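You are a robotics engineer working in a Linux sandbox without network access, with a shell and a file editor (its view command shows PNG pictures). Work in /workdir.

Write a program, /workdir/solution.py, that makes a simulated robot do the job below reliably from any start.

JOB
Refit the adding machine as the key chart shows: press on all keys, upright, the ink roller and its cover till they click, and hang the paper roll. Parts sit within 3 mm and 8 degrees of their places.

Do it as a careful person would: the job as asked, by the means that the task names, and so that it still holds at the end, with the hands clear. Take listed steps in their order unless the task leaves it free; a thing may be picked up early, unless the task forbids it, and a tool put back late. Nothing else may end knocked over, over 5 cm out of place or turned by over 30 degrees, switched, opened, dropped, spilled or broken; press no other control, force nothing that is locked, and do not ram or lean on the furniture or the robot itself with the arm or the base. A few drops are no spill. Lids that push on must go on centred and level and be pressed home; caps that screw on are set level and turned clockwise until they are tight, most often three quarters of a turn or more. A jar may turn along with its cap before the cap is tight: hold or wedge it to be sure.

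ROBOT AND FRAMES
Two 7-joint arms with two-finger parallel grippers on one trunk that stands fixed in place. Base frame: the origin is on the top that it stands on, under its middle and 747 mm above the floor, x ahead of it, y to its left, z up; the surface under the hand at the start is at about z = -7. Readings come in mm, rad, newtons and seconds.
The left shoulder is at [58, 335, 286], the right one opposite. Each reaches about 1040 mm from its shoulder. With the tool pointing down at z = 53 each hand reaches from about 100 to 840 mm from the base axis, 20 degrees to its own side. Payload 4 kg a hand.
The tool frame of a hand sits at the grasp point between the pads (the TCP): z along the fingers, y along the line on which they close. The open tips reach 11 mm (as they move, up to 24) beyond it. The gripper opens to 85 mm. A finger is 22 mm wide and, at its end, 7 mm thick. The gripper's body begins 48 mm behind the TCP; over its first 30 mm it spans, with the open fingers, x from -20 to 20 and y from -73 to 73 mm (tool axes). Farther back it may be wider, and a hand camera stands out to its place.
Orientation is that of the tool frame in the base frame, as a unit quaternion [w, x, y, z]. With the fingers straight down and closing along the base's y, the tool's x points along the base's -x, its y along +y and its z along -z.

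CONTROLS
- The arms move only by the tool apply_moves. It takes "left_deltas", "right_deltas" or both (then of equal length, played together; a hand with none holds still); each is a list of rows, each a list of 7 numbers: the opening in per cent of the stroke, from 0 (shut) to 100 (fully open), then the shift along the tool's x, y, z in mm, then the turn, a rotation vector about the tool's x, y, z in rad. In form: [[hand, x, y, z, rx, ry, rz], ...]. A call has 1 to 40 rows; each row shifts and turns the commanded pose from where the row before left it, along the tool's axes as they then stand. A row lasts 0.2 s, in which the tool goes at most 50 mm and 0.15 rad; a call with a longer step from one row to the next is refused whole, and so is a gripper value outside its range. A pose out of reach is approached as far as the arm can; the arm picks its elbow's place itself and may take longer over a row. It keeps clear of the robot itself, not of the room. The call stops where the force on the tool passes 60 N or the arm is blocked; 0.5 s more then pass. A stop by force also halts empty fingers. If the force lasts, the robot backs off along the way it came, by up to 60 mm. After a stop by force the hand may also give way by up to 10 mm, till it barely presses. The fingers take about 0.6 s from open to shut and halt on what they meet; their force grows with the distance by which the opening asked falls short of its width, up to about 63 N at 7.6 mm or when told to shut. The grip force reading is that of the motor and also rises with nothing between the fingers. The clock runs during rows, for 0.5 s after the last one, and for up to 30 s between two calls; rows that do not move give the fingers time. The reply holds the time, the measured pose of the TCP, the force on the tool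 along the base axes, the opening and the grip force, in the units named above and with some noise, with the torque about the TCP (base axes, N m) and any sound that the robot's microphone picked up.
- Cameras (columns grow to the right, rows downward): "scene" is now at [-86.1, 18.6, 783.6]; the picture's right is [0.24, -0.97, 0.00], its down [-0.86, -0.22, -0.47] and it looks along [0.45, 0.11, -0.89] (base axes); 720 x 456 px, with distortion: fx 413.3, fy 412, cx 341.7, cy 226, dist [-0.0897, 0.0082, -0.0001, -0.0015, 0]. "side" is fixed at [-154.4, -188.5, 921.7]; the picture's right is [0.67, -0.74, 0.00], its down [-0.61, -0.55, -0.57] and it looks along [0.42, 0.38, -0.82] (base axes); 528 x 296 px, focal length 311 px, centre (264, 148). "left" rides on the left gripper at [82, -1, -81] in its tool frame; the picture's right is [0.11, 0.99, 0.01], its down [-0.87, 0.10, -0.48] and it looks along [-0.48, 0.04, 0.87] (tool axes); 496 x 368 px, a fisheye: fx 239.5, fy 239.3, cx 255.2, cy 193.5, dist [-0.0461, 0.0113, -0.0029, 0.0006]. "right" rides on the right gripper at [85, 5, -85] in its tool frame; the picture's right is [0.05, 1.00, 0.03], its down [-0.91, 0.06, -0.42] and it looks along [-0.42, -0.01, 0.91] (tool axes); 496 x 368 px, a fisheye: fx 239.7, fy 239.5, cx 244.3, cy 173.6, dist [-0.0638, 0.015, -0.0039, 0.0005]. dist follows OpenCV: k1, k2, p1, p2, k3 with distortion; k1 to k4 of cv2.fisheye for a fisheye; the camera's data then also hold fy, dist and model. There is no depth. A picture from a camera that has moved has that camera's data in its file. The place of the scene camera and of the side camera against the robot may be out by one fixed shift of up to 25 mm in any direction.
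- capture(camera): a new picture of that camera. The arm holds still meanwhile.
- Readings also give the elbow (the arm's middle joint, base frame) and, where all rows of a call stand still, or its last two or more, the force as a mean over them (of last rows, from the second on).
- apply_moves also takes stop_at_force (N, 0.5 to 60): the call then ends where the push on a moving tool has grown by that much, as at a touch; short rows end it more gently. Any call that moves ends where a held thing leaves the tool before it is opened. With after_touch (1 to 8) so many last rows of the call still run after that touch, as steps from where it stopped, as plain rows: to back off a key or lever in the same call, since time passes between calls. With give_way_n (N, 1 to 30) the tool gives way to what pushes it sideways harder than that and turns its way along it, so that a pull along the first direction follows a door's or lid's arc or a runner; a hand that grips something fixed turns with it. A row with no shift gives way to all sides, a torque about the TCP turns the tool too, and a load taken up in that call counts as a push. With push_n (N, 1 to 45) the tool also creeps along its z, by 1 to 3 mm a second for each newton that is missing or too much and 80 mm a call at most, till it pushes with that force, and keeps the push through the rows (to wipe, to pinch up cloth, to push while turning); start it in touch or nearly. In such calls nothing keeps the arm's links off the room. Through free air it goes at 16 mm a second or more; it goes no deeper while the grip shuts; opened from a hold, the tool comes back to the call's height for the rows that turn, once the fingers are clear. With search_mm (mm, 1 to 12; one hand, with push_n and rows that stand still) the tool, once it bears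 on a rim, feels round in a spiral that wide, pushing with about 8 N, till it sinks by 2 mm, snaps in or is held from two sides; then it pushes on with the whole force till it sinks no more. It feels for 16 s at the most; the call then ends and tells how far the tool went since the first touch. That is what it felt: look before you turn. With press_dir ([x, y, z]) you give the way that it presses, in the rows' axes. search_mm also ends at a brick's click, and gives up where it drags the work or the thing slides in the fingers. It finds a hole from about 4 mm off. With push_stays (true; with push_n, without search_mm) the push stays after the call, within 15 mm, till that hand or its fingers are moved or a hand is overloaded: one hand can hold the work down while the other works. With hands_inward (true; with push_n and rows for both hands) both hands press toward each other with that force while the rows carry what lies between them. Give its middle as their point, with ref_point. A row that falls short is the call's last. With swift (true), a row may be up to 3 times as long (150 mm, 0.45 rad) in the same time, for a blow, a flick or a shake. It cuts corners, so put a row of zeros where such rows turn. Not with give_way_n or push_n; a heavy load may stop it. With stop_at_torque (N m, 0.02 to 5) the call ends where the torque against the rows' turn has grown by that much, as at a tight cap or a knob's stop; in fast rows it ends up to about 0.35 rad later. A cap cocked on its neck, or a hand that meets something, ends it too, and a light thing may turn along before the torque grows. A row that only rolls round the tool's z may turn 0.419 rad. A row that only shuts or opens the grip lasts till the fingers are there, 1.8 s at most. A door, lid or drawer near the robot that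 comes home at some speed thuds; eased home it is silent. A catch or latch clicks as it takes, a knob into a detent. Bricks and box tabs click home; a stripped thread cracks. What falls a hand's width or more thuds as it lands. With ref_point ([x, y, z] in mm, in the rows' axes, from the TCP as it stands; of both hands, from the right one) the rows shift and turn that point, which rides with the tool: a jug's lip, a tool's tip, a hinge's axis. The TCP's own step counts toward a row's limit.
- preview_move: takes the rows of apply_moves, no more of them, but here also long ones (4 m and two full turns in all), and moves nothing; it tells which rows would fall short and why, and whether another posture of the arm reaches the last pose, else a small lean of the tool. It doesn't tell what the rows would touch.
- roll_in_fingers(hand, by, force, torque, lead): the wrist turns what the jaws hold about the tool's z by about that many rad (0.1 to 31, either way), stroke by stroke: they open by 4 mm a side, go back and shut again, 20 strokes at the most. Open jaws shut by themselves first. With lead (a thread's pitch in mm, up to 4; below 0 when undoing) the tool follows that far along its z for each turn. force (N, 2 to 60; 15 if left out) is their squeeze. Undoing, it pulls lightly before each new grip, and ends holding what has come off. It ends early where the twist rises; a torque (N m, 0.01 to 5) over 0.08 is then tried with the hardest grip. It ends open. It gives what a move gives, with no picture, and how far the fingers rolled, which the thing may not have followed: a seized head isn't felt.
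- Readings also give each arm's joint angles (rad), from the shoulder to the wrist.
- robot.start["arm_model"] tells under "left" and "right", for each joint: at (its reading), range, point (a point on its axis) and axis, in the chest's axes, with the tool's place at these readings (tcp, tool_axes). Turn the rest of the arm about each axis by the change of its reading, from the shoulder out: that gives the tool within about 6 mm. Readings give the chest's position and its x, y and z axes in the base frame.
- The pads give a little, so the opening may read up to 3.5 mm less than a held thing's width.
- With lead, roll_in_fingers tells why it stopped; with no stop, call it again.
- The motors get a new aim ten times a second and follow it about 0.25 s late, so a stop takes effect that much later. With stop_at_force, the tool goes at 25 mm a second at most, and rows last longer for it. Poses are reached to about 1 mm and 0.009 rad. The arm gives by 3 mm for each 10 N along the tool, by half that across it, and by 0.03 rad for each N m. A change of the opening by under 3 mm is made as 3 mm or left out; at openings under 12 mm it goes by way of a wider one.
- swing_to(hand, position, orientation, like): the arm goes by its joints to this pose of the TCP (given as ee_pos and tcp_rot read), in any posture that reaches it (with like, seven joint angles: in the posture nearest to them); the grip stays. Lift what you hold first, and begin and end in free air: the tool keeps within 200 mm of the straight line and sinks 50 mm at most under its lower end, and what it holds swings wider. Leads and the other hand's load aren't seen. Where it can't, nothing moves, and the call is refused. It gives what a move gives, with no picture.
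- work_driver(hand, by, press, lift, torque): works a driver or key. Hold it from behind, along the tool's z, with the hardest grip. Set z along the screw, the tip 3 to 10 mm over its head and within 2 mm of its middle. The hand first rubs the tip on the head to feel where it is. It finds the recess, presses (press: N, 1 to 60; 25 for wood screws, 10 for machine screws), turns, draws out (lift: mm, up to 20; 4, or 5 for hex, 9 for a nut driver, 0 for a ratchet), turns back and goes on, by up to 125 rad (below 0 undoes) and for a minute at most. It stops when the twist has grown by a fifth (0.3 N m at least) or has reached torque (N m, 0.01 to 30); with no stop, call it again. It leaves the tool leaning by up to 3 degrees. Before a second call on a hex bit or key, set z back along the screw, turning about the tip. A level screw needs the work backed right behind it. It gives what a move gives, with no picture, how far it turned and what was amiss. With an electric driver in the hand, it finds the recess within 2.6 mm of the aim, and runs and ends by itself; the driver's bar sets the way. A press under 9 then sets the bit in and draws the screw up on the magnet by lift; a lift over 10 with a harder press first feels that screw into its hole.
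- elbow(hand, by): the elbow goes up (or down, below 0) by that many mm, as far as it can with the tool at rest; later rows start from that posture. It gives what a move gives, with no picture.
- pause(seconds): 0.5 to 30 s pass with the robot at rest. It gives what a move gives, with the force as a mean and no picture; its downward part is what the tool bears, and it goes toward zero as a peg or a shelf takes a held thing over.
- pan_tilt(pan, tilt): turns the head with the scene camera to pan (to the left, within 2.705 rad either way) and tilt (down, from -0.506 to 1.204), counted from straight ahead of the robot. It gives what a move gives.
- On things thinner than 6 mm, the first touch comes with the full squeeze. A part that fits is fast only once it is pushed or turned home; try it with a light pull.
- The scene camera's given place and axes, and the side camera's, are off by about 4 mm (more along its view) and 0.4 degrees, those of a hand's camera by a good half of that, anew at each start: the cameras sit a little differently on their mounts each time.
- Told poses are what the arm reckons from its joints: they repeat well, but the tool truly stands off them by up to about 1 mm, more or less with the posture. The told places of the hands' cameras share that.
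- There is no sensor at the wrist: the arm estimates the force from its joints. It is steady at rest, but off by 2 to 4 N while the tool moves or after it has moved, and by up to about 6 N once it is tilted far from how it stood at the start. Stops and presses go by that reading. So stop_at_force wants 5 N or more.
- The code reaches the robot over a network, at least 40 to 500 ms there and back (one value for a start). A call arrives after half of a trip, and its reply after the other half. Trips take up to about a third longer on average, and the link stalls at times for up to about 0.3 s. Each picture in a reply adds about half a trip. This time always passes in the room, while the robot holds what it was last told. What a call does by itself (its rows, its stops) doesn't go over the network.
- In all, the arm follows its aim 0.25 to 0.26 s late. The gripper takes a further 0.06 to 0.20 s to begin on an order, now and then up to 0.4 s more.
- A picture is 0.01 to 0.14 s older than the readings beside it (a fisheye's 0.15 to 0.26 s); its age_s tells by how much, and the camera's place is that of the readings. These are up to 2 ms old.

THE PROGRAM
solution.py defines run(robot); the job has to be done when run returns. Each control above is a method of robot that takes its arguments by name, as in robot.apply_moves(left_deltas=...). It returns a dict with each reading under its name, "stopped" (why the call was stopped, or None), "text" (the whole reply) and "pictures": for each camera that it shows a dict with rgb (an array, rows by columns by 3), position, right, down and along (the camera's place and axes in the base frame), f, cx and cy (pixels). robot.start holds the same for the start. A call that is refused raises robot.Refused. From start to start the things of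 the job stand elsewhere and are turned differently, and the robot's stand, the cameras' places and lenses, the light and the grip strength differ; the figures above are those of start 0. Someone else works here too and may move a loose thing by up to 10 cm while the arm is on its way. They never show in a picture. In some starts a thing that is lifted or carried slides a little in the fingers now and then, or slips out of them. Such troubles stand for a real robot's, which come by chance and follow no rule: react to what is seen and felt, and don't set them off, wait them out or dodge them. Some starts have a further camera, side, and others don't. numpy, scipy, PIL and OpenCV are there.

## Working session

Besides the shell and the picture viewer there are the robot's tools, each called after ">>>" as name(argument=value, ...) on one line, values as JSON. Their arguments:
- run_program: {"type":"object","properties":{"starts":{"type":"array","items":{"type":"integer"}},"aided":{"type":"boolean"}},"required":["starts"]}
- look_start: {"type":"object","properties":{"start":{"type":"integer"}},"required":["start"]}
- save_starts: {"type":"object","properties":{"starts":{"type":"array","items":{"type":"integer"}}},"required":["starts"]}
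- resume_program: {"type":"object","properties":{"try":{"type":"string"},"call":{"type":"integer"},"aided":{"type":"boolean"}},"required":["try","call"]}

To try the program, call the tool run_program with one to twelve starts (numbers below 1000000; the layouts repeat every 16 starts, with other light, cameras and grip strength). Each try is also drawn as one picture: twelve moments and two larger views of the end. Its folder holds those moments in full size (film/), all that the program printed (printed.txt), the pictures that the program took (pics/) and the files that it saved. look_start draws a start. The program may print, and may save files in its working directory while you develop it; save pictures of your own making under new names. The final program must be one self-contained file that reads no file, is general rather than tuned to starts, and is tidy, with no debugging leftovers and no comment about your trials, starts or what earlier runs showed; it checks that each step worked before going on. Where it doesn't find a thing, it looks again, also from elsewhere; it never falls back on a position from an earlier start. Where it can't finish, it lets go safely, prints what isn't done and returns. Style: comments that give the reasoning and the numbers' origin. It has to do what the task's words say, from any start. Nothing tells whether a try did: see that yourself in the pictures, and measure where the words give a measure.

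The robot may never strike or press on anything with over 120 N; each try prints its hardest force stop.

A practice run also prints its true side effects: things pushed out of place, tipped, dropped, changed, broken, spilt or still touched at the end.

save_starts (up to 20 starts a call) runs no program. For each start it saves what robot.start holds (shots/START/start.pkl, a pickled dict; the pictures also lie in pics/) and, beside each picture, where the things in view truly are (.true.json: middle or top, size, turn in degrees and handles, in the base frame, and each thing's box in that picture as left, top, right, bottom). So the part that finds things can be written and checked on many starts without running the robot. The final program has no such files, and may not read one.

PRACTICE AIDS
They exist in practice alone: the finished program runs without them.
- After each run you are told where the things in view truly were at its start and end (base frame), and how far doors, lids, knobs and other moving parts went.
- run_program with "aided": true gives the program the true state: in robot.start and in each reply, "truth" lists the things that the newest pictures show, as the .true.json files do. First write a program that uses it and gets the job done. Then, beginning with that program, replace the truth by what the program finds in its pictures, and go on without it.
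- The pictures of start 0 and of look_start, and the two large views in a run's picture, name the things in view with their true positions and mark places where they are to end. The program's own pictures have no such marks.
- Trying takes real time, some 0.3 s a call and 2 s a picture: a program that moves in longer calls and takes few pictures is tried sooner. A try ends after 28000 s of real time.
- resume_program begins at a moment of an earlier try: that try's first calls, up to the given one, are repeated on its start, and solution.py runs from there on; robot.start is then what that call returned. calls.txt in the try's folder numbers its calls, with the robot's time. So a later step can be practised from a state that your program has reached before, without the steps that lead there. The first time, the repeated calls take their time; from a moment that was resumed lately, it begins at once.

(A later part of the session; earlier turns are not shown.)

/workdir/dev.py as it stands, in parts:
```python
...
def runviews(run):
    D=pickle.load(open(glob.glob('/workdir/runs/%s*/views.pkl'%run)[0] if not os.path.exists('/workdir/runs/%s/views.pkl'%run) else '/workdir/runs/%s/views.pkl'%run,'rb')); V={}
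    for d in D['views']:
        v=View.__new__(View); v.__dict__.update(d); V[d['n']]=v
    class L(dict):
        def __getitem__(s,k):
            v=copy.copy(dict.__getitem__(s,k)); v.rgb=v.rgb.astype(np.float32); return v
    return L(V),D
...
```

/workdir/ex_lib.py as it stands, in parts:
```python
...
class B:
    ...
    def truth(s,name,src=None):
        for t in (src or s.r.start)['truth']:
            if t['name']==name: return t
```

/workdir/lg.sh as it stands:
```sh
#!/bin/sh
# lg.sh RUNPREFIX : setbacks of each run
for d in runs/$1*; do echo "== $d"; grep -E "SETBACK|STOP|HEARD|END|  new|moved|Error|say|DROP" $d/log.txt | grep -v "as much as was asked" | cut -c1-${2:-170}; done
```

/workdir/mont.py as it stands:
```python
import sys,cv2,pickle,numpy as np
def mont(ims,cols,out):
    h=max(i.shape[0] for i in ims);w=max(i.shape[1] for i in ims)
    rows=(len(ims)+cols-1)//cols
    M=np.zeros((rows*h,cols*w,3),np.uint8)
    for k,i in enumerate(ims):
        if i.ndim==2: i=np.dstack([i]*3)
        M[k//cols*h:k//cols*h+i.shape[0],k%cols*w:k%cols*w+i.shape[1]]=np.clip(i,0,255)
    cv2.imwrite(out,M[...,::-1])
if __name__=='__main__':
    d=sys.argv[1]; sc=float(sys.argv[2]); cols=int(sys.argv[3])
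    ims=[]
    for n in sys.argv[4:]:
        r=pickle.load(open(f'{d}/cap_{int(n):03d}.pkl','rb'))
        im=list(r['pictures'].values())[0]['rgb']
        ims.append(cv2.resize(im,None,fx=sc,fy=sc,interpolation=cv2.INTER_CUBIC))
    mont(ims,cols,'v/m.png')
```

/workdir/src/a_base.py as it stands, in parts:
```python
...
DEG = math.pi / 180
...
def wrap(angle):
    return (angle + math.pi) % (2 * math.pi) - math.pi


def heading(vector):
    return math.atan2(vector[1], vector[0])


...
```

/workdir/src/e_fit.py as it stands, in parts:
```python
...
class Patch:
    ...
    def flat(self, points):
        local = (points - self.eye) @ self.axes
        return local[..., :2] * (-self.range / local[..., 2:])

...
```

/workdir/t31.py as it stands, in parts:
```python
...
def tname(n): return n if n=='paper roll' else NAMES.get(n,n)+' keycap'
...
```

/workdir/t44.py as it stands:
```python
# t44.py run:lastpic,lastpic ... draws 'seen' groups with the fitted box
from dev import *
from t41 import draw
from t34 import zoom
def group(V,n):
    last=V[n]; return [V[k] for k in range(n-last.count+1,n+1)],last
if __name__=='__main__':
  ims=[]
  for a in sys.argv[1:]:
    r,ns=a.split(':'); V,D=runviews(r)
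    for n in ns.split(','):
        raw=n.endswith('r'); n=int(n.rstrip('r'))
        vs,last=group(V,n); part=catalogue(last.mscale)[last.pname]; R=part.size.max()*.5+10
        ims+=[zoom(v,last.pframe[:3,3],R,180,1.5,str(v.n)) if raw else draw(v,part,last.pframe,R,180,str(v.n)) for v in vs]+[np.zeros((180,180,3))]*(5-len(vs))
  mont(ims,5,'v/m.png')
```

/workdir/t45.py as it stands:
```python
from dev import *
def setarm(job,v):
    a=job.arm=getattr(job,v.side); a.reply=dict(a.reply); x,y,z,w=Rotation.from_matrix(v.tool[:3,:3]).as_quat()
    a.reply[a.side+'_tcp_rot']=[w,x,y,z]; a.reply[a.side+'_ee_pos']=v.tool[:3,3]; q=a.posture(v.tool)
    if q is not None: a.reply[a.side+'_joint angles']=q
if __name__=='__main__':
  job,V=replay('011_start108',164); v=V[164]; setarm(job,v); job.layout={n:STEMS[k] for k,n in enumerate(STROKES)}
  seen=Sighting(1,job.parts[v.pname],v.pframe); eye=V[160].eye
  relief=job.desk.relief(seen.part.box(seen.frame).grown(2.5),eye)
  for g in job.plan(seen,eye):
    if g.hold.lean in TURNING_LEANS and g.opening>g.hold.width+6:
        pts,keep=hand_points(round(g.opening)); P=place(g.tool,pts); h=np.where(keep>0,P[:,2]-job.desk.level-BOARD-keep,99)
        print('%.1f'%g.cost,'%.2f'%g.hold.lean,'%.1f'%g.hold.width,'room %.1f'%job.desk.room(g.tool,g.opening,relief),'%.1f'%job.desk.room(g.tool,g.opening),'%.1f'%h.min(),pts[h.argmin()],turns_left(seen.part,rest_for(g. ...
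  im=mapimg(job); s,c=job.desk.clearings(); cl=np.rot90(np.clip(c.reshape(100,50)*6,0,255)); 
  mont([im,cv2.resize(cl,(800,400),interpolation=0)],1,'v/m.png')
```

```bash
cd /workdir && cat t31.py | head -30; cat t34.py t41.py | head -50; cat > t50.py <<'E'
# orientation error of all 'seen' results against truth
from dev import *
from t31 import tname
for run in sorted(glob.glob('runs/01[134]_*')):
    V,D=runviews(run[5:]); out=[]
    for n in V:
        v=dict.__getitem__(V,n)
        if getattr(v,'tag',None)=='seen' and v.pframe[2,2]>0.9:
            t=v.truth.get(tname(v.pname))
            if t is None: continue
            if n==min(V) or 0: print(t)
            yaw=t.get('turn',t.get('turn_deg'))
            out.append((v.pname,n,round(float(wrap(heading(v.pframe[:3,0])-np.array(yaw).flat[-1]*DEG)/DEG))))
    print(run,[o for o in out if abs(o[2])>5 or o[0]=='times'])
E
python - <<'E'
import sys; sys.path.insert(0,'/workdir')
from dev import *
V,D=runviews('014_start103'); print(list(V[45].truth.values())[:2])
E
```

```text
from dev import *
NAMES=dict(zip('0123456789','zero one two three four five six seven eight nine'.split()))
def tname(n): return n if n=='paper roll' else NAMES.get(n,n)+' keycap'
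if __name__=='__main__':
  first=True; E={'ref':[],'held':[],'seen':[],'pre':[]}
  for r in sorted(glob.glob('runs/009_*')):
    V,D=runviews(r[5:])
    for n in V:
        v=dict.__getitem__(V,n); tag=getattr(v,'tag',None)
        if tag not in E: continue
        t=v.truth.get(tname(v.pname))
        
        if not t: continue
        part=catalogue(v.mscale)[v.pname] if 0 else None
        h={'paper roll':0}.get(v.pname,7.5*v.mscale)
        d=(np.array(t['centre'])-place(v.pframe,[0,0,-h]))@v.tool[:3,:3]
        E[tag].append(d)
        if norm(d)>2.2: print(r[-3:],n,tag,v.pname,d,t['tilt'])
  for k in E: print(k,len(E[k]),np.median(E[k],0),np.median(np.abs(E[k]),0))
from dev import *
def zoom(v,p,r=28,z=200,g=2.2,txt=''):
    ax=v.camera[:3,:3]; d=unit(p-v.eye); x=unit(ax[:,0]-d*(ax[:,0]@d)); f=pose(p,np.column_stack([x,np.cross(-d,x),-d]))
    im=u8(v.sample(plane_grid(f,z,z,2*r/z)),g); cv2.putText(im,txt,(3,14),0,.45,(255,255,0),1); return im
if __name__=='__main__':
  ims=[]
  for r in sorted(glob.glob('runs/009_*')):
    V,D=runviews(r[5:]); done=False
    for n in V:
        v=dict.__getitem__(V,n)
        if getattr(v,'tag',None)=='seen' and v.pname=='ink roller':
            p=place(v.pframe,[0,0,-8]); ims+=[zoom(V[k],p,txt='%s %d'%(r[-3:],k),z=160) for k in ((n-1,n,n+1) if r[-3:] in('101','102') else (n,n+1)) if k in V]
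        if getattr(v,'tag',None)=='placed' and v.pname=='ink roller' and r[-3:] in ('101','106'):
            p=place(v.pframe,[0,0,-8]); ims+=[zoom(V[k],p,txt='%s %d'%(r[-3:],k),z=160) for k in range(n,n+3) if visible(V[k],p[None])[0]]
  mont(ims,8,'v/m.png')
from dev import *
from t34 import zoom
def draw(v,part,frame,r=28,z=180,txt=''):
    p=frame[:3,3]; im=zoom(v,p,r,z,1.6,txt)
    ax=v.camera[:3,:3]; d=unit(p-v.eye); x=unit(ax[:,0]-d*(ax[:,0]@d)); y=np.cross(-d,x)
    def px(q):
        q=v.eye+(q-v.eye)*(norm(p-v.eye)/((q-v.eye)@d))[:,None]-p
        return np.round(np.column_stack([q@x,-(q@y)])*z/2/r+(z-1)/2).astype(int)
    c=px(part.box(frame).corners())
    for i in range(8):
        for b in (1,2,4):
            if not i&b: cv2.line(im,tuple(c[i].tolist()),tuple(c[i|b].tolist()),(0,255,0) if (i&1) else (255,0,0) if b!=1 else (0,160,255),1)
    return im
if __name__=='__main__':
  ims=[]
  for run,ns,name,spot in (('009_start111',[175,176,185,173],'7',[236,-43,2]),('009_start101',[232,233,194,170],'ink roller',[286,-115,6]),('009_start102',[199,200,201],'ink roller',[232,-112,8])):
    V,D=runviews(run); vs=[V[n] for n in ns]; parts=catalogue(vs[0].mscale); part=parts[name]
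    alike=[p for p in parts.values() if paint_of(p)==paint_of(part) and bool(p.glyph)==bool(part.glyph)]
    t=time.time(); f=Gauge(vs).any_way_up(Sighting(.5,part,pose(spot)),alike)
    print(run,f.part.name,f.score,f.spot,f.frame[2,:3],'level',vs[0].mframe[2,3],time.time()-t,Gauge.debug, {k:(t['centre'],t['tilt']) for k,t in vs[0].truth.items() if 'seven' in k})
    ims+=[draw(v,f.part,f.frame) for v in vs]+[np.zeros((180,180,3))]*(4-len(vs))
  mont(ims,4,'v/m.png')
[{'name': 'adding machine', 'centre': [337.0, 155.0, 33.0], 'size': [165.0, 276.0, 85.0], 'yaw': -96.0, 'tilt': 0, 'foot_top_z': [-9.0, 76.0]}, {'name': 'paper roll', 'centre': [425.0, -193.0, 24.0], 'size': [89.0, 50.0, 50.0], 'yaw': 91.0, 'tilt': 11, 'foot_top_z': [-6.0, 53.0]}]
```

```bash
cd /workdir && sed -i "s/yaw=t.get('turn',t.get('turn_deg'))/yaw=t['yaw']/" t50.py && python t50.py
```

```text
runs/011_start101 [('times', 49, 0)]
runs/011_start102 [('times', 133, 0), ('times', 137, 0)]
runs/011_start108 [('times', 55, 0), ('times', 59, 0), ('times', 63, 0)]
runs/011_start99 [('times', 45, 1), ('times', 49, 0)]
runs/013_start101 [('times', 49, 0)]
runs/013_start102 [('times', 128, 0), ('times', 132, 0)]
runs/013_start108 [('times', 36, 0), ('times', 40, -1)]
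runs/013_start99 [('times', 39, 0), ('times', 43, 0)]
runs/014_start101 [('times', 51, 0), ('8', 449, 43), ('8', 462, -138)]
runs/014_start103 [('times', 45, -1), ('times', 49, 89)]
runs/014_start105 [('times', 54, 0), ('times', 58, 0)]
runs/014_start106 [('times', 45, -1), ('times', 49, 0), ('times', 53, 0)]
runs/014_start107 [('times', 102, 0), ('times', 106, 0)]
runs/014_start108 [('times', 31, 0), ('times', 35, -1), ('times', 43, 90), ('divide', 127, 89)]
```

```bash
cd /workdir && python t44.py 014_start103:45r,49r 014_start108:43r,127r 014_start101:449,462 && cat src/e_fit.py
```

```text
# ----------------------------------------------------------------------------
# Loose parts are measured by painting their faces over the pictures
# ----------------------------------------------------------------------------
CIRCLE = np.array([(math.cos(k * 15 * DEG), math.sin(k * 15 * DEG)) for k in range(24)])
CUBE_TURNS = Rotation.create_group("O").as_matrix().round()      # the 24 ways that a box can lie


def uppermost(frame, size):
    """A box's frame turned so that z stands on the face that looks up, and its size along those axes."""
    way = max(CUBE_TURNS, key=lambda way: frame[2, :3] @ way[:, 2] + 1e-3 * np.trace(way))
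    return frame @ pose(rotation=way), np.abs(size @ way)


class Patch:
    """The pixels round a part, laid out in mm on the plane that faces the camera there."""

    def __init__(self, view, corners, margin, blockers=(), backdrop=(), fineness=50):
        """Blockers are boxes that may hide the part; backdrop holds groups of boxes that show behind it."""
        self.eye, self.middle = view.eye, corners.mean(0)
        self.range = norm(self.middle - self.eye)
        self.axes = turn(swing_between(Z, unit(self.eye - self.middle)))
        radius = norm(self.flat(corners)).max() + margin
        self.pixel = self.range / view.focal[0]
        self.step = max(self.pixel, radius / fineness)
        side = 2 * int(radius / self.step) + 1
        grid = plane_grid(pose(self.middle, self.axes), side, side, self.step)
        self.picture = view.sample(grid)
        self.spots = self.flat(grid.reshape(-1, 3))
        near = (self.outside(corners) < margin).reshape(side, side)
        self.used = near & visible(view, grid, blockers)
        self.share = self.used.sum() / near.sum()
        self.spots, self.sights = self.flat(grid[self.used]), grid[self.used] - self.eye
        # The background may change smoothly on the way round the part.
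        angles = np.arctan2(self.spots[:, 1], self.spots[:, 0])[:, None] * [1, 2, 3]
        self.waves = np.column_stack([np.cos(angles), np.sin(angles)])
        self.behind = [np.min([self.outside(box.corners()[some]) for box in group], 0)
                       for group in backdrop for some in (np.s_[:], np.s_[1::2])]       # whole boxes, and their tops
        self.soften(0)

    def soften(self, blur):
        picture = cv2.GaussianBlur(self.picture, (0, 0), blur / self.step) if blur else self.picture
        self.colours = picture[self.used]
        self.blur = math.hypot(blur, 0.9 * self.pixel)     # the lenses blur by about 0.9 px
        self.background = np.column_stack([self.waves, *map(self.cover, self.behind)])

    def flat(self, points):
        local = (points - self.eye) @ self.axes
        return local[..., :2] * (-self.range / local[..., 2:])

    def outside(self, corners, radius=0.0):
        """How far each pixel lies outside the hull of some corners, or of balls round them."""
        flat = self.flat(corners)
        if radius:
            flat = (flat[:, None] + radius * CIRCLE[::2]).reshape(-1, 2)
        hull = flat[cv2.convexHull(flat.astype(np.float32), returnPoints=False)[:, 0]]
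        normals = unit(np.roll(hull, -1, 0) - hull)[:, ::-1] * [1, -1]
        return (normals @ self.spots.T - np.sum(hull * normals, 1)[:, None]).max(0)

    def cover(self, distances):
        """The blurred share of each pixel that lies inside an outline."""
        return 0.5 - 0.5 * np.tanh(0.85 * distances / self.blur)

    def on_plane(self, frame):
        """Where each pixel's line of sight meets a frame's x-y plane, in that frame."""
        eye, sights = place(inverse(frame), self.eye), self.sights @ frame[:3, :3]
        return eye[:2] - sights[:, :2] * eye[2] / np.minimum(sights[:, 2:], -1e-3)

    def layers(self, part, frame, swell):
        """The shares of background, contact shadow, silhouette and single faces in each pixel."""
        outside, faces = part.paint(self, frame, swell)
        around = 1 - self.cover(outside)
        shadow = around * np.exp(-np.maximum(outside, 0) / 2.5)
        return np.column_stack([around, shadow, around[:, None] * self.background, 1 - around, *faces])


def fit_part(part, patches, start, spreads, blurs, rounds=6):
    """Moves a part from a start pose till its painted faces explain the patches best.

    Each layer's colour is solved for anew, so light and colour cast do not matter. spreads tells how far the
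    pose may shift and turn in its own axes. Returns the pose and what is left unexplained, as a log spread.
    """
    spreads = np.array([*spreads, 0.2])     # the last lets the outline swell, as bright things do in a picture
    values = np.zeros(7)
    free = np.flatnonzero(spreads)

    def posed(at):
        change = at * spreads
        return start @ pose(change[:3], turn(change[3:6])), change[6]

    for blur in blurs:
        weights = [np.ones((len(patch.spots), 1)) for patch in patches]
        for patch in patches:
            patch.soften(blur)
        for _ in range(rounds):
            curvature, pull, unexplained = np.eye(len(free)), -values[free], 0.0
            for index, patch in enumerate(patches):
                layers, weight = patch.layers(part, *posed(values)), weights[index]
                explain = np.linalg.solve((layers * weight).T @ layers + 0.01 * np.eye(layers.shape[1]),
                                          (layers * weight).T)
                paints = explain @ patch.colours
                rest = patch.colours - layers @ paints
                # Whitening lets the colour ratios, which shade does not touch, count for more than brightness.
                noise = np.linalg.cholesky((rest * weight).T @ rest / weight.sum() + 0.5 * np.eye(3))
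                whiten = np.linalg.inv(noise).T
                rest = rest @ whiten
                slopes = []
                for step in 1e-3 * np.eye(7)[free]:
                    slope = (patch.layers(part, *posed(values + step)) - layers) @ paints @ whiten / 1e-3
                    slopes.append(((slope - layers @ (explain @ slope)) * np.sqrt(weight)).ravel())
                slopes = np.array(slopes)
                alike = 30 * (patch.blur / patch.step) ** 2     # so many neighbouring pixels share one error
                curvature += slopes @ slopes.T / alike
                pull += slopes @ (rest * np.sqrt(weight)).ravel() / alike
                weights[index] = 1 / (1 + np.sum(rest ** 2, 1, keepdims=True) / 8)
                unexplained += np.log(np.diag(noise)).mean() / len(patches)
            values[free] += np.linalg.solve(curvature, pull)
    return posed(values)[0], unexplained


class Block:
    """A key, the ink roller or the cover. Its frame lies in its middle, with the legend on top and the socket below."""

    def __init__(self, name, size, radius, socket, glyph=None):
        self.name, self.size, self.radius = name, np.asarray(size, float), radius
        self.socket, self.glyph = socket, glyph
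        self.top = pose(Z * self.size[2] / 2)
        self.underside = pose(-Z * self.size[2] / 2, turn(X * math.pi))
        # One face's shade gives way to the next half way round the rounded edge between them.
        core, bevel = self.size / 2 - radius, radius * math.sqrt(0.5)
        quarters = [(a, b, math.cos(t), math.sin(t)) for a in (-1, 1) for b in (-1, 1) for t in (0, 0.785, 1.57)]
        self.faces = [np.array([core * np.roll([1, a, b], axis) + bevel * np.roll([1, a * c, b * s], axis)
                                for a, b, c, s in quarters]) for axis in (2, 0)]

    def box(self, frame):
        return Box(frame, self.size, self.radius)

    def corners(self, frame):
        return self.box(frame).corners()

    def contour(self, frame, eye):
        """Points on the silhouette and round the uppermost face, with their normals."""
        lying, size = uppermost(frame, self.size)
        box, spacing = Box(lying, size, self.radius), size.min() / 8
        return [np.vstack(both) for both in zip(box.outline(eye, spacing), box.rim(eye, spacing))]

    def paint(self, patch, frame, swell):
        """How far each pixel lies outside the silhouette, and the shares of the faces and marks in it."""
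        outside = patch.outside(Box(frame, self.size - 2 * self.radius).corners(), self.radius) - swell
        facing = np.copysign(1, place(inverse(frame), patch.eye))
        end, flank = (patch.cover(patch.outside(place(frame, face * facing)) - swell) for face in self.faces)
        plane, mark = (self.top, self.glyph) if facing[2] > 0 else (self.underside, self.socket)
        spots = patch.on_plane(frame @ plane)
        ink = mark.ink(spots, patch.blur) if mark else 0 * end
        return outside, [end, end[:, None] * np.clip(spots / self.size[:2], -1, 1), flank * (1 - end), ink]


class Roll:
    """The paper roll. Its frame lies in its middle, with x along the axle."""
    name, glyph = "paper roll", None

    def __init__(self, scale):
        self.size = scale * np.array([57.1, 48.2, 48.2])
        self.axle = scale * np.array([84.8, 6.4])

    def box(self, frame):
        return Box(frame, self.size)

    @staticmethod
    def rings(frame, places, diameter):
        ring = CIRCLE @ np.array([Y, Z]) * diameter / 2
        return place(frame, np.vstack([ring + X * x for x in places]))

    def corners(self, frame):
        return np.vstack([self.rings(frame, (-size[0] / 2, size[0] / 2), size[1]) for size in (self.size, self.axle)])

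    def contour(self, frame, eye):
        """Points on what shows of the paper's two rims, with their normals."""
        points = self.rings(frame, (-self.size[0] / 2, self.size[0] / 2), self.size[1])
        spokes = place(inverse(frame), points) * [0, 1, 1] @ frame[:3, :3].T
        shown = np.sum(spokes * (eye - points), 1) > 0
        return points[shown], unit(np.cross(np.cross(spokes, frame[:3, 0]), points - eye))[shown]

    def paint(self, patch, frame, swell):
        def outside(places, diameter):
            return patch.outside(self.rings(frame, places, diameter)) - swell

        half, eye = self.size[0] / 2, place(inverse(frame), patch.eye)
        paper, faces = outside((-half, half), self.size[1]), []
        barrel = patch.cover(paper)
        for end in (-1, 1):
            axle = patch.cover(outside((end * half, end * self.axle[0] / 2), self.axle[1]))
            if end * eye[0] > half:
                disc = patch.cover(outside([end * half], self.size[1]))
                faces += [axle, axle * patch.cover(paper), disc * (1 - axle)]
                barrel = barrel * (1 - disc)
            else:
                faces += [axle * (1 - patch.cover(paper)), 0 * axle, 0 * axle]
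        # The barrel darkens toward its sides.
        across = unit(np.cross(frame[:3, 0], patch.eye - frame[:3, 3]))
        aside = np.clip(patch.sights @ across / (self.size[1] / 2), -1, 1)
        return paper, faces + [barrel[:, None] * aside[:, None] ** [1, 2, 5, 6]]


def contour_match(view, part, frame, others):
    """How well the picture's edges bear out each of some poses that lie near a part's expected one."""
    points, normals = part.contour(frame, view.eye)
    seen = visible(view, points + normals) & visible(view, points - normals)
    changes = np.array(others) @ inverse(frame)

    def colours(spots):
        return np.maximum(view.sample(np.array([place(change, spots) for change in changes])), 0) + 10

    inner, outer = (np.log(colours(points[seen] + aside * normals[seen])) for aside in (-0.8, 0.8))
    steps = norm(outer - inner)
    scores = np.mean(steps / (steps + 0.3), 1)      # a strong edge counts for little more than a fair one
    if part.glyph and unit(view.eye - frame[:3, 3]) @ frame[:3, 2] > 0.4:
        spots = 0.9 * part.glyph.scale * plane_grid(np.eye(4), 16, 16, 1).reshape(-1, 3)
        ink = part.glyph.sign * part.glyph.ink(spots[:, :2], 0.7)
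        scores += 0.3 * standardised(colours(place(frame @ part.top, spots)).mean(-1)) @ standardised(ink)
    return scores


def standardised(rows):
    return unit(rows - rows.mean(-1, keepdims=True))
```

View /workdir/v/m.png

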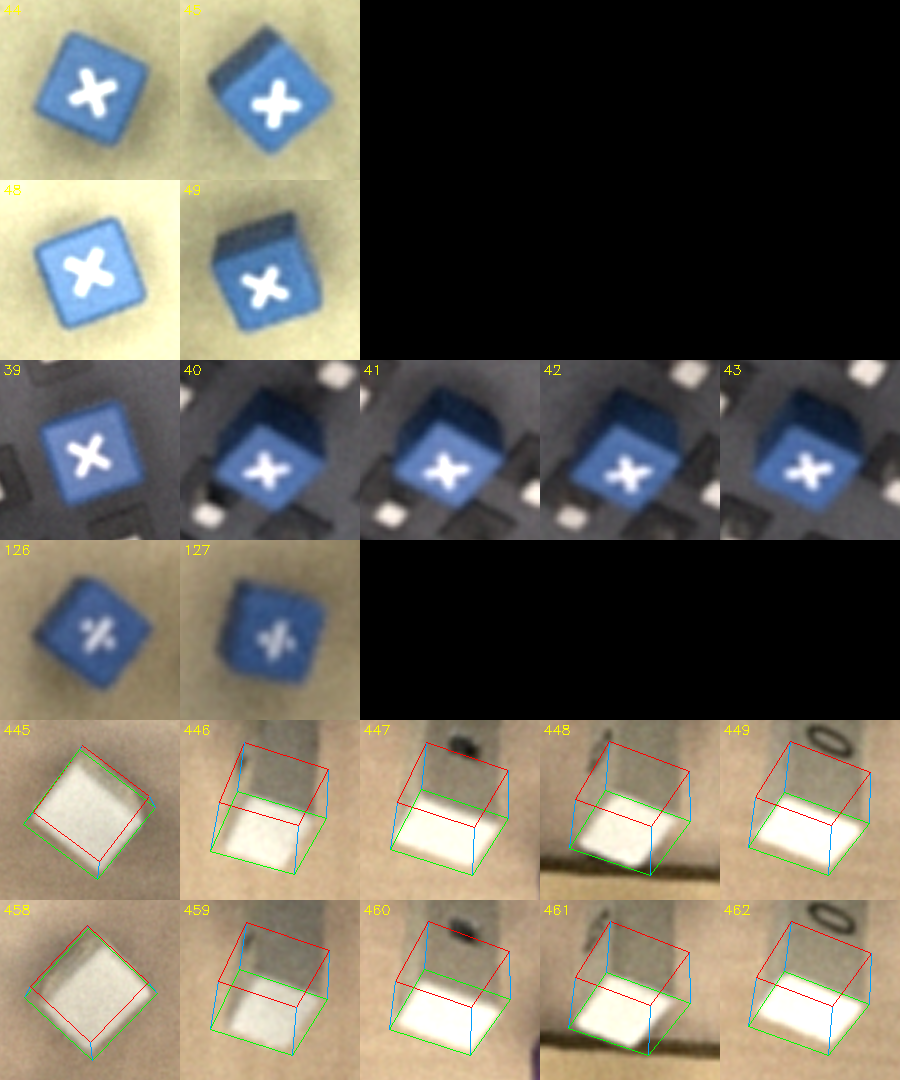

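```bash
cd /workdir && grep -n "divide" runs/014_start108/log.txt | grep -v survey| cut -c1-170 | head -20; ./lg.sh 014_start108 130 | awk '{k=$4" "$5" "$6" "$7" "$8" "$9; if (c[k]++<3) print}' | head -70
```

```text
18:288 c128 p38   new [('divide', 0.47, 364, 62, 36)]
154:1175 c601 p123   ways [(2.85, 'minus', -0.9, -0.4, -0.0), (0.71, 'divide', -0.9, -0.4, -0.0), (-0.39, 'divide', -0.0, -0.0, 1.0), (-0.44, 'divide', -0.0, -0.0, 1.0)]
161:1229 c627 p127 seen divide 0.96 0.94 [137.05 392.98   5.04] 1.40 tilt 0.00
165:1262 c643 p129 set down divide True [ 0.24  0.05 -1.83] [187.   -15.    -0.13] 0
166:1303 c661 p134   ways [(1.54, 'minus', -0.9, -0.4, 0.0), (-0.1, 'divide', -0.9, -0.4, 0.0), (-0.42, 'divide', 0.0, -0.0, 1.0), (-0.44, 'divide', 0.0, -0.0, 1.0)]
173:1351 c682 p138 seen divide 0.94 0.97 [186.73 -15.32   5.98] -179.98 tilt 0.00
181:1384 c700 p141   landed divide False [ 0.09 -0.38  3.76] [1.6 0.9 0.3] 0 17.60
520:4139 c2028 p429   review divide 0.96 True
== runs/014_start108
281 c123 p36 DROP times [363.4  59.6 133.3] [ 22.77 -23.55 140.17]
284 c126 p37 SETBACK the times slipped out [363.5  60.8 133.3] 11.20 
288 c128 p38   new [('divide', 0.47, 364, 62, 36)]
414 c188 p49    HEARD thud
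414 c188 p49 DROP 0 [447.8 277.2 132. ] [254.54   3.2  139.27]
420 c192 p50 SETBACK the 0 slipped out [379.1 -12.7 131.6] 11.20 
423 c194 p51   new [('2', 0.72, 352, -183, 4)]
532 c252 p60 SETBACK the left arm fell short of a pose [146.  360.9 126. ] 85.10 
752 c376 p81    HEARD thud
752 c376 p81 DROP minus [407.3 182.6 133.4] [151.74  -5.13 140.39]
758 c380 p82 SETBACK the minus slipped out [374.6  81.5 132.7] 11.20 
761 c382 p83   new [('minus', 0.7, 410, 205, 4)]
856 c433 p91 DROP equals [435.4 285.7 131.6] [256.75  17.83 138.95]
861 c436 p92 SETBACK the equals slipped out [405.   63.5 133.1] 11.20 
864 c438 p93   new []
877 c443 p94   new []
891 c447 p95   new []
1499 c752 p151 SETBACK the fingers did not close on the minus [138.1  98.1  39.5] 28.80 
1504 c755 p152   new [('minus', 0.95, 139, 99, 4)]
1789 c915 p178    HEARD thud
1789 c915 p178 DROP 5 [191.5 -37.3 132.7] [-142.77   83.3   140.02]
1794 c918 p179 SETBACK the 5 slipped out [340.8  19.3 132.5] 11.20 
1822 c929 p182   new [('point', 0.41, 171, 50, 5)]
1946 c994 p193 SETBACK there is no room yet to grip the 5 [170.7  39.4  86.3] 85.10 
1956 c999 p195 SETBACK there is no room yet to grip the 5 [171.   38.8  67.2] 85.10 
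1966 c1004 p197 SETBACK there is no room yet to grip the 5 [172.1  38.8  66.4] 85.10 
2000 c1020 p200 SETBACK the fingers did not close on the 5 [174.1  48.1  40.2] 28.80 
2005 c1023 p201   new [('5', 0.9, 174, 48, 4)]
2023 c1031 p203 SETBACK the hand met something above the 5 [171.9  47.1  58.9] 22.70 
2032 c1035 p204 SETBACK the 7 is not where it was seen [524.1 272.8  87.5] 85.10 
2106 c1065 p211 SETBACK the fingers did not close on the 5 [470.8 256.1  43.8] 26.90 
2112 c1069 p212   new [('0', 0.97, 447, 277, 4), ('point', 0.46, 470, 254, 5)]
3220 c1595 p311 SETBACK the 6 is not where it was seen [ 446.4 -284.7   72.2] 85.10 
3225 c1597 p312 SETBACK the 7 is not where it was seen [ 435.2 -217.7   71.6] 85.10 
3239 c1602 p313 SETBACK the point is not where it was seen [461.3 293.1  86.5] 85.10 
3466 c1715 p335 machine moved [-0.45 -0.14  0.39] 0.08
3526 c1741 p345 machine moved [-0.01  0.15 -0.29] 0.04
3554 c1753 p351    say One look was left out: the right hand finds no place to look from.
3632 c1791 p362   new [('5', 0.92, 174, 48, 4)]
3651 c1799 p364 SETBACK the hand met something above the 5 [173.1  47.   59.1] 22.40 
3656 c1802 p365 SETBACK the 5 is not where it was seen [351.2  59.5  79.4] 85.10 
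3662 c1803 p365 SETBACK the right hand finds no place to look from [ 296.  -459.9  329.4] 85.10 
3662 c1803 p365 SETBACK the right hand finds no place to look from [ 296.  -459.9  329.4] 85.10 
3672 c1808 p367 machine moved [-0.11  0.09  0.1 ] 0.03
3702 c1820 p372    say One look was left out: the right hand finds no place to look from.
3702 c1820 p372    say One look was left out: the right hand finds no place to look from.
3726 c1830 p375 machine moved [0.45 0.57 0.22] 0.10
3840 c1885 p393   new [('5', 0.92, 174, 49, 4)]
3856 c1893 p395 SETBACK the hand met something above the 5 [171.9  47.7  59.1] 22.40 
3875 c1900 p395 SETBACK the right hand finds no place to look from [ 375.1 -428.1  299.7] 85.10 
3885 c1905 p397 machine moved [-0.12 -0.74 -0.25] 0.09
3950 c1931 p405 machine moved [0.2  0.78 0.23] 0.07
4173 c2043 p435 SETBACK the ink roller did not show in all views [ 290.6 -310.2   74. ] 85.10 
4180 c2046 p436   new [('ink roller', 0.86, 261, -289, 4)]
4220 c2063 p442 SETBACK the ink roller did not show in all views [ 291.2 -270.7   73.1] 85.10 
4226 c2067 p443   new [('ink roller', 0.88, 261, -290, 4)]
4263 c2083 p449 SETBACK the ink roller did not show in all views [ 291.5 -310.3   73.1] 85.10 
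4271 c2087 p450   new [('ink roller', 0.86, 261, -289, 4)]
4317 c2108 p457   new [('ink roller', 0.87, 261, -290, 4)]
4363 c2129 p464   new [('ink roller', 0.83, 261, -291, 4)]
4368 c2130 p464 END real 3317 cpu 468 q3 1.03 elbow y 628.00 missing ['ink roller', 'cover', 'paper roll']
```

```bash
cd /workdir && L=runs/014_start108/log.txt; awk '($1>=1470 && $1<=1530)||($1>=1940 && $1<=2110)|| ($1>=4150 && $1<=4230)' $L | grep -v review | cut -c1-170; python t44.py 014_start108:127,435,442,199,210 
```

```text
1482 c743 p150 seen minus 0.95 0.96 [138.13  98.38   6.01] -41.46 tilt 0.00
1482 c743 p150 grasp 5.80 17.66 32.58 lean 0 [  1.39 435.37  25.02  -0.    -0.    -1.66]
1491 c747 p151   there 0.87 0.00 [0. 0. 0.] True
1496 c750 p151   gap 23.20 17.66 89.10 [ 0.11 -0.26 -0.08]
1499 c752 p151 SETBACK the fingers did not close on the minus [138.1  98.1  39.5] 28.80 
1504 c755 p152   new [('minus', 0.95, 139, 99, 4)]
1515 c759 p154 seen clear 0.97 0.98 [ 254.23 -156.75   13.99] -68.17 tilt 0.00
1515 c759 p154 grasp 1.32 17.66 26.66 lean 0 [  0.73 260.28  33.     0.    -0.    -1.92]
1522 c763 p155   there 0.99 0.00 [0. 0. 0.] True
1527 c766 p155   gap 17.60 17.66 78.60 [ 0.24 -0.2  -0.1 ]
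1946 c994 p193 seen 5 0.93 0.97 [173.89  47.92   5.56] 85.79 tilt 0.00
1946 c994 p193 SETBACK there is no room yet to grip the 5 [170.7  39.4  86.3] 85.10 
1956 c999 p195 seen 5 0.91 0.94 [173.56  47.97   5.96] 86.02 tilt 0.00
1956 c999 p195 SETBACK there is no room yet to grip the 5 [171.   38.8  67.2] 85.10 
1966 c1004 p197 seen 5 0.90 0.95 [173.59  47.76   6.52] 85.49 tilt 0.00
1966 c1004 p197 SETBACK there is no room yet to grip the 5 [172.1  38.8  66.4] 85.10 
1976 c1009 p199 seen 5 0.92 0.96 [173.69  47.73   6.64] 86.00 tilt 0.00
1976 c1009 p199 grasp 38.15 17.66 28.58 lean 0 [ -1.19 304.44  25.88   0.    -0.     1.57]
1990 c1014 p200   there 0.48 0.00 [-1. -1.  0.] True
1996 c1018 p200   gap 23.70 17.66 88.30 [ 0.35 -0.05 -0.02]
2000 c1020 p200 SETBACK the fingers did not close on the 5 [174.1  48.1  40.2] 28.80 
2005 c1023 p201   new [('5', 0.9, 174, 48, 4)]
2015 c1028 p203 seen 5 0.92 0.96 [172.59  47.16   5.67] 87.82 tilt 0.00
2015 c1028 p203 grasp 45.48 17.66 22.66 lean 0 [ -1.19 304.56  24.91  -0.    -0.     2.72]
2023 c1031 p203 SETBACK the hand met something above the 5 [171.9  47.1  58.9] 22.70 
2032 c1035 p204 SETBACK the 7 is not where it was seen [524.1 272.8  87.5] 85.10 
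2062 c1050 p209   ways [(-0.19, '5', -0.9, 0.3, 0.2), (-0.25, '5', 0.9, -0.3, -0.2), (-0.25, '5', 0.9, -0.3, -0.2), (-0.3, 'point', -0.9, 0.3, 0.2)]
2074 c1052 p210   ways 6 [(-0.14, '5', 0.9, -0.3, -0.2), (-0.14, '5', 0.9, -0.3, -0.2), (-0.14, 'point', -0.9, 0.3, 0.2), (-0.14, 'point', -0.9, 0.3, 0.2)]
2074 c1052 p210   confirmed 0.57 [1.   0.76 0.84 0.98 0.93 0.98]
2074 c1052 p210 seen 5 0.44 1.00 [470.29 256.74   8.12] 64.01 tilt 90.00
2074 c1052 p210 grasp 10.90 17.66 30.97 lean 0 [ -0.18 416.89  29.22   0.     0.     2.41]
2098 c1060 p211   there 0.50 0.00 [0. 0. 0.] True
2103 c1063 p211   gap 22.10 17.66 78.90 [ 0.3  -0.12 -0.28]
2106 c1065 p211 SETBACK the fingers did not close on the 5 [470.8 256.1  43.8] 26.90 
4163 c2041 p434   ways [(0.02, 'ink roller', -0.0, -0.0, 1.0), (0.0, 'ink roller', 1.0, -0.1, 0.0), (-0.5, 'ink roller', -1.0, 0.1, -0.0), (-0.52, 'ink roller', 0.0, 0.0,
4173 c2043 p435   ways 6 [(0.02, 'ink roller', -0.0, -0.0, 1.0), (0.0, 'ink roller', 1.0, -0.1, 0.0), (-0.5, 'ink roller', -1.0, 0.1, -0.0), (-0.52, 'ink roller', 0.0, 0.
4173 c2043 p435   confirmed 0.56 [1.   1.   0.69 0.31 1.   0.  ]
4173 c2043 p435 seen ink roller 0.96 0.00 [ 262.38 -290.21   14.97] 85.74 tilt 0.00
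4173 c2043 p435 SETBACK the ink roller did not show in all views [ 290.6 -310.2   74. ] 85.10 
4180 c2046 p436   new [('ink roller', 0.86, 261, -289, 4)]
4207 c2060 p441   ways [(0.02, 'ink roller', -0.1, 0.0, 1.0), (0.0, 'ink roller', 1.0, -0.1, 0.1), (-0.5, 'ink roller', -1.0, 0.1, -0.1), (-0.51, 'ink roller', 0.1, -0.0,
4220 c2063 p442   ways 6 [(0.02, 'ink roller', -0.0, 0.0, 1.0), (-0.49, 'ink roller', 1.0, -0.1, 0.0), (-0.5, 'ink roller', -1.0, 0.1, -0.0), (-0.51, 'ink roller', 0.0, -
4220 c2063 p442   confirmed 0.55 [1.   0.56 0.17 0.99 1.   0.73]
4220 c2063 p442 seen ink roller 0.96 0.34 [ 262.04 -289.94   14.93] 85.37 tilt 0.00
4220 c2063 p442 SETBACK the ink roller did not show in all views [ 291.2 -270.7   73.1] 85.10 
4226 c2067 p443   new [('ink roller', 0.88, 261, -290, 4)]
```

View /workdir/v/m.png

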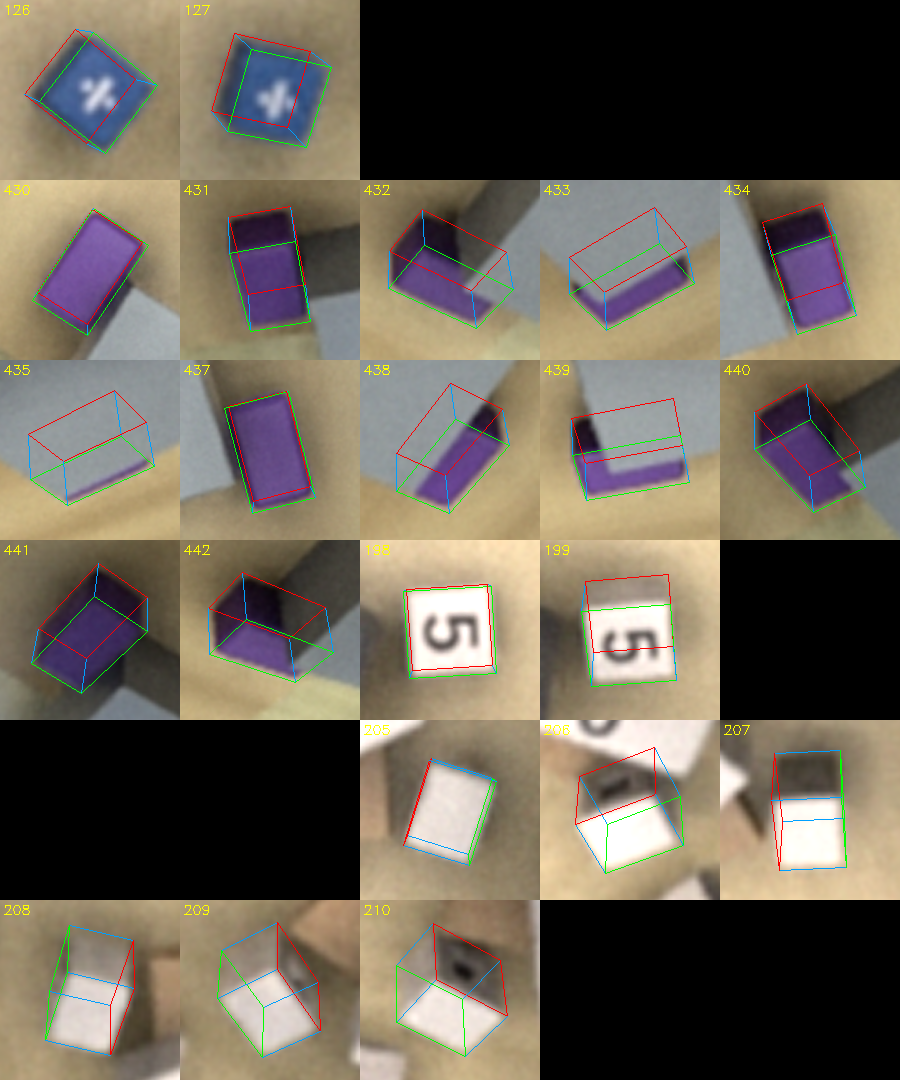

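```bash
cd /workdir && for r in 105 106; do ./lg.sh 014_start$r 140 | awk '{k=$4" "$5" "$6" "$7" "$8" "$9; if (c[k]++<2) print}' | grep -v "HEARD thud\|machine moved\|slipped out" | head -42; done; cat t48.py
```

```text
== runs/014_start105
576 c330 p69 DROP 5 [229.7  70.7 132.3] [  0.95 -73.41 139.53]
584 c336 p71   new []
594 c339 p72   new []
713 c403 p81 DROP 0 [368.2 216.6 132.4] [ 91.96 105.73 139.13]
807 c452 p92 DROP 4 [299.1 246.7 132.6] [ 17.11 114.65 139.33]
992 c556 p112 SETBACK there is no room yet to grip the 1 [171.6 367.6  85.7] 85.20 
1145 c655 p129 DROP 6 [333.9 221.8 132.2] [ 56.99 100.88 139.22]
1151 c660 p131   new [('8', 0.47, 338, 220, 39)]
1227 c702 p140 SETBACK the 8 is not where it was seen [247.  496.2  69.9] 85.20 
1232 c705 p141   new [('8', 0.91, 364, 513, 4), ('4', 0.86, 267, 324, 4)]
1289 c743 p148 SETBACK the 4 was not seen from two sides [265.4 317.7 117.9] 85.20 
1605 c933 p177 SETBACK the 6 is not where it was seen [449.2 175.2  69.5] 84.90 
1608 c935 p178 SETBACK the point is not where it was seen [417.4 343.2  69.5] 84.90 
1697 c978 p196    say One look was left out: the right hand finds no place to look from.
2302 c1289 p253 DROP cover [353.8 148.1 130.7] [ 96.15  37.83 138.64]
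2310 c1296 p255   new [('cover', 0.74, 385, 93, 10)]
2493 c1379 p272 SETBACK a pose is out of the left arm's reach [387.3  -3.3 126.7] 48.90 
2493 c1379 p272 SETBACK2 a pose is out of the left arm's reach 48.90 
2493 c1379 p272 SETBACK2 a pose is out of the left arm's reach 48.90 
2509 c1385 p272 END real 1882 cpu 241 q3 1.09 elbow y 601.00 missing ['cover', 'paper roll']
== runs/014_start106
310 c181 p46 SETBACK the times has been moved [204.  400.6  41.5] 26.90 
315 c185 p47   new [('times', 0.97, 171, 468, 6)]
469 c288 p64 DROP minus [380.7 213.8 134.7] [ 47.87 -23.13 140.19]
474 c293 p66   new []
479 c295 p67   new []
565 c346 p76 DROP 3 [428.6 238.8 135. ] [  0.25 -47.78 140.42]
571 c351 p78   new [('9', 0.47, 428, 237, 38), ('9', 0.44, 542, 345, 7)]
593 c363 p83 SETBACK the 9 did not show in all views [392.  217.8 102.8] 85.30 
608 c367 p84   new [('paper roll', 0.54, 529, 395, 21), ('9', 0.48, 429, 238, 38)]
791 c490 p105 DROP 6 [425.8 317.7 133.7] [   2.95 -126.93  139.42]
800 c497 p107   new [('9', 0.46, 448, 311, 6)]
1194 c745 p155 DROP plus [343.5 -32.5 134. ] [ 85.48 223.38 139.46]
1331 c830 p170 SETBACK the point is not where it was seen [ 300.7 -451.8   69.3] 84.80 
1345 c836 p171 SETBACK the 9 is not where it was seen [488.5 389.   69.4] 85.30 
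1389 c858 p177 SETBACK the left arm fell short of a pose [430.3 237.9  61.4] 24.40 
1431 c880 p183 SETBACK the fingers did not close on the 3 [429.8 238.3  79.6] 22.90 
1524 c924 p201    say One look was left out: the right hand finds no place to look from.
1687 c1028 p221 SETBACK there is no room yet to grip the 3 [403.7 272.5 101.9] 84.80 
1758 c1059 p227 SETBACK the fingers did not close on the 3 [433.9 238.5  70.7] 22.90 
1763 c1062 p228   new [('3', 0.48, 429, 238, 38)]
1810 c1086 p234 SETBACK the left arm fell short of a pose [435.6 239.7  64.2] 23.50 
1853 c1108 p240    STOP stopped in row 2 (left hand): the held thing left the tool; the commanded pose is now the measured one
1860 c1113 p241   new [('3', 0.48, 429, 237, 38)]
1916 c1142 p248   new [('3', 0.47, 429, 239, 38)]
1921 c1144 p249 SETBACK the 3 is not where it was seen [497.3 287.1  68.7] 85.30 
1925 c1145 p249 SETBACK the right hand finds no place to look from [ 294.9 -459.2  330.3] 0.00 
1925 c1145 p249 SETBACK the right hand finds no place to look from [ 294.9 -459.2  330.3] 0.00 
1954 c1159 p255    say One look was left out: the right hand finds no place to look from.
2036 c1203 p271 SETBACK there is no room yet to grip the 3 [391.3 218.7 103.3] 85.30 
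2086 c1222 p277 SETBACK the 3 has been moved [433.2 239.1  74.1] 26.90 
2096 c1227 p278 SETBACK the 3 is not where it was seen [147.3 435.9 106.3] 85.30 
2154 c1253 p285 SETBACK the 3 did not show in all views [ 523.8 -104.8   81. ] 85.30 
2286 c1321 p308 SETBACK the 3 did not show in all views [520.2 327.2 100.4] 85.30 
2339 c1342 p314 END real 1873 cpu 363 q3 1.08 elbow y 592.80 missing ['3', 'ink roller', 'cover', 'paper roll']
from dev import *
from t45 import setarm
from t44 import group
LAY={n:STEMS[k] for k,n in enumerate('7 8 9 divide clear 4 5 6 times minus 1 2 3 plus equals 0 point'.split())}
def prep(run,n):
    job,V=replay(run,n); v=V[n]; setarm(job,v); job.layout=LAY; vs,l=group(V,n); job.desk.note(vs[0])
    return job,Sighting(1,job.parts[v.pname],v.pframe),vs
if __name__=='__main__':
  for run,n in (('013_start101',158),('013_start108',170)):
    job,seen,vs=prep(run,n)
    for sk in ([0],SKEWS):
        t=time.time(); G=job.plan(seen,vs[0].eye,sk); print(len(G),time.time()-t)
        for g in G[:3]: print('%.1f'%g.cost,g.hold.lean,'%.1f'%g.opening,g.tool[:3,2],job.arm.posture(g.tool))
    job.load=(job.choose(seen,vs[0].eye) if n==170 else G[0]).hold; t=time.time(); f=job.landing([]); print(f[:3,3],f[2,2],job.arm.posture(f@job.load.tool),time.time()-t)
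  job,seen,vs=prep('013_start102',173); g=Gauge(vs); o=g.outline(Sighting(0,seen.part,pose([360,-337,13])),[seen.part]); print(g.confirmed(o).spot)
```

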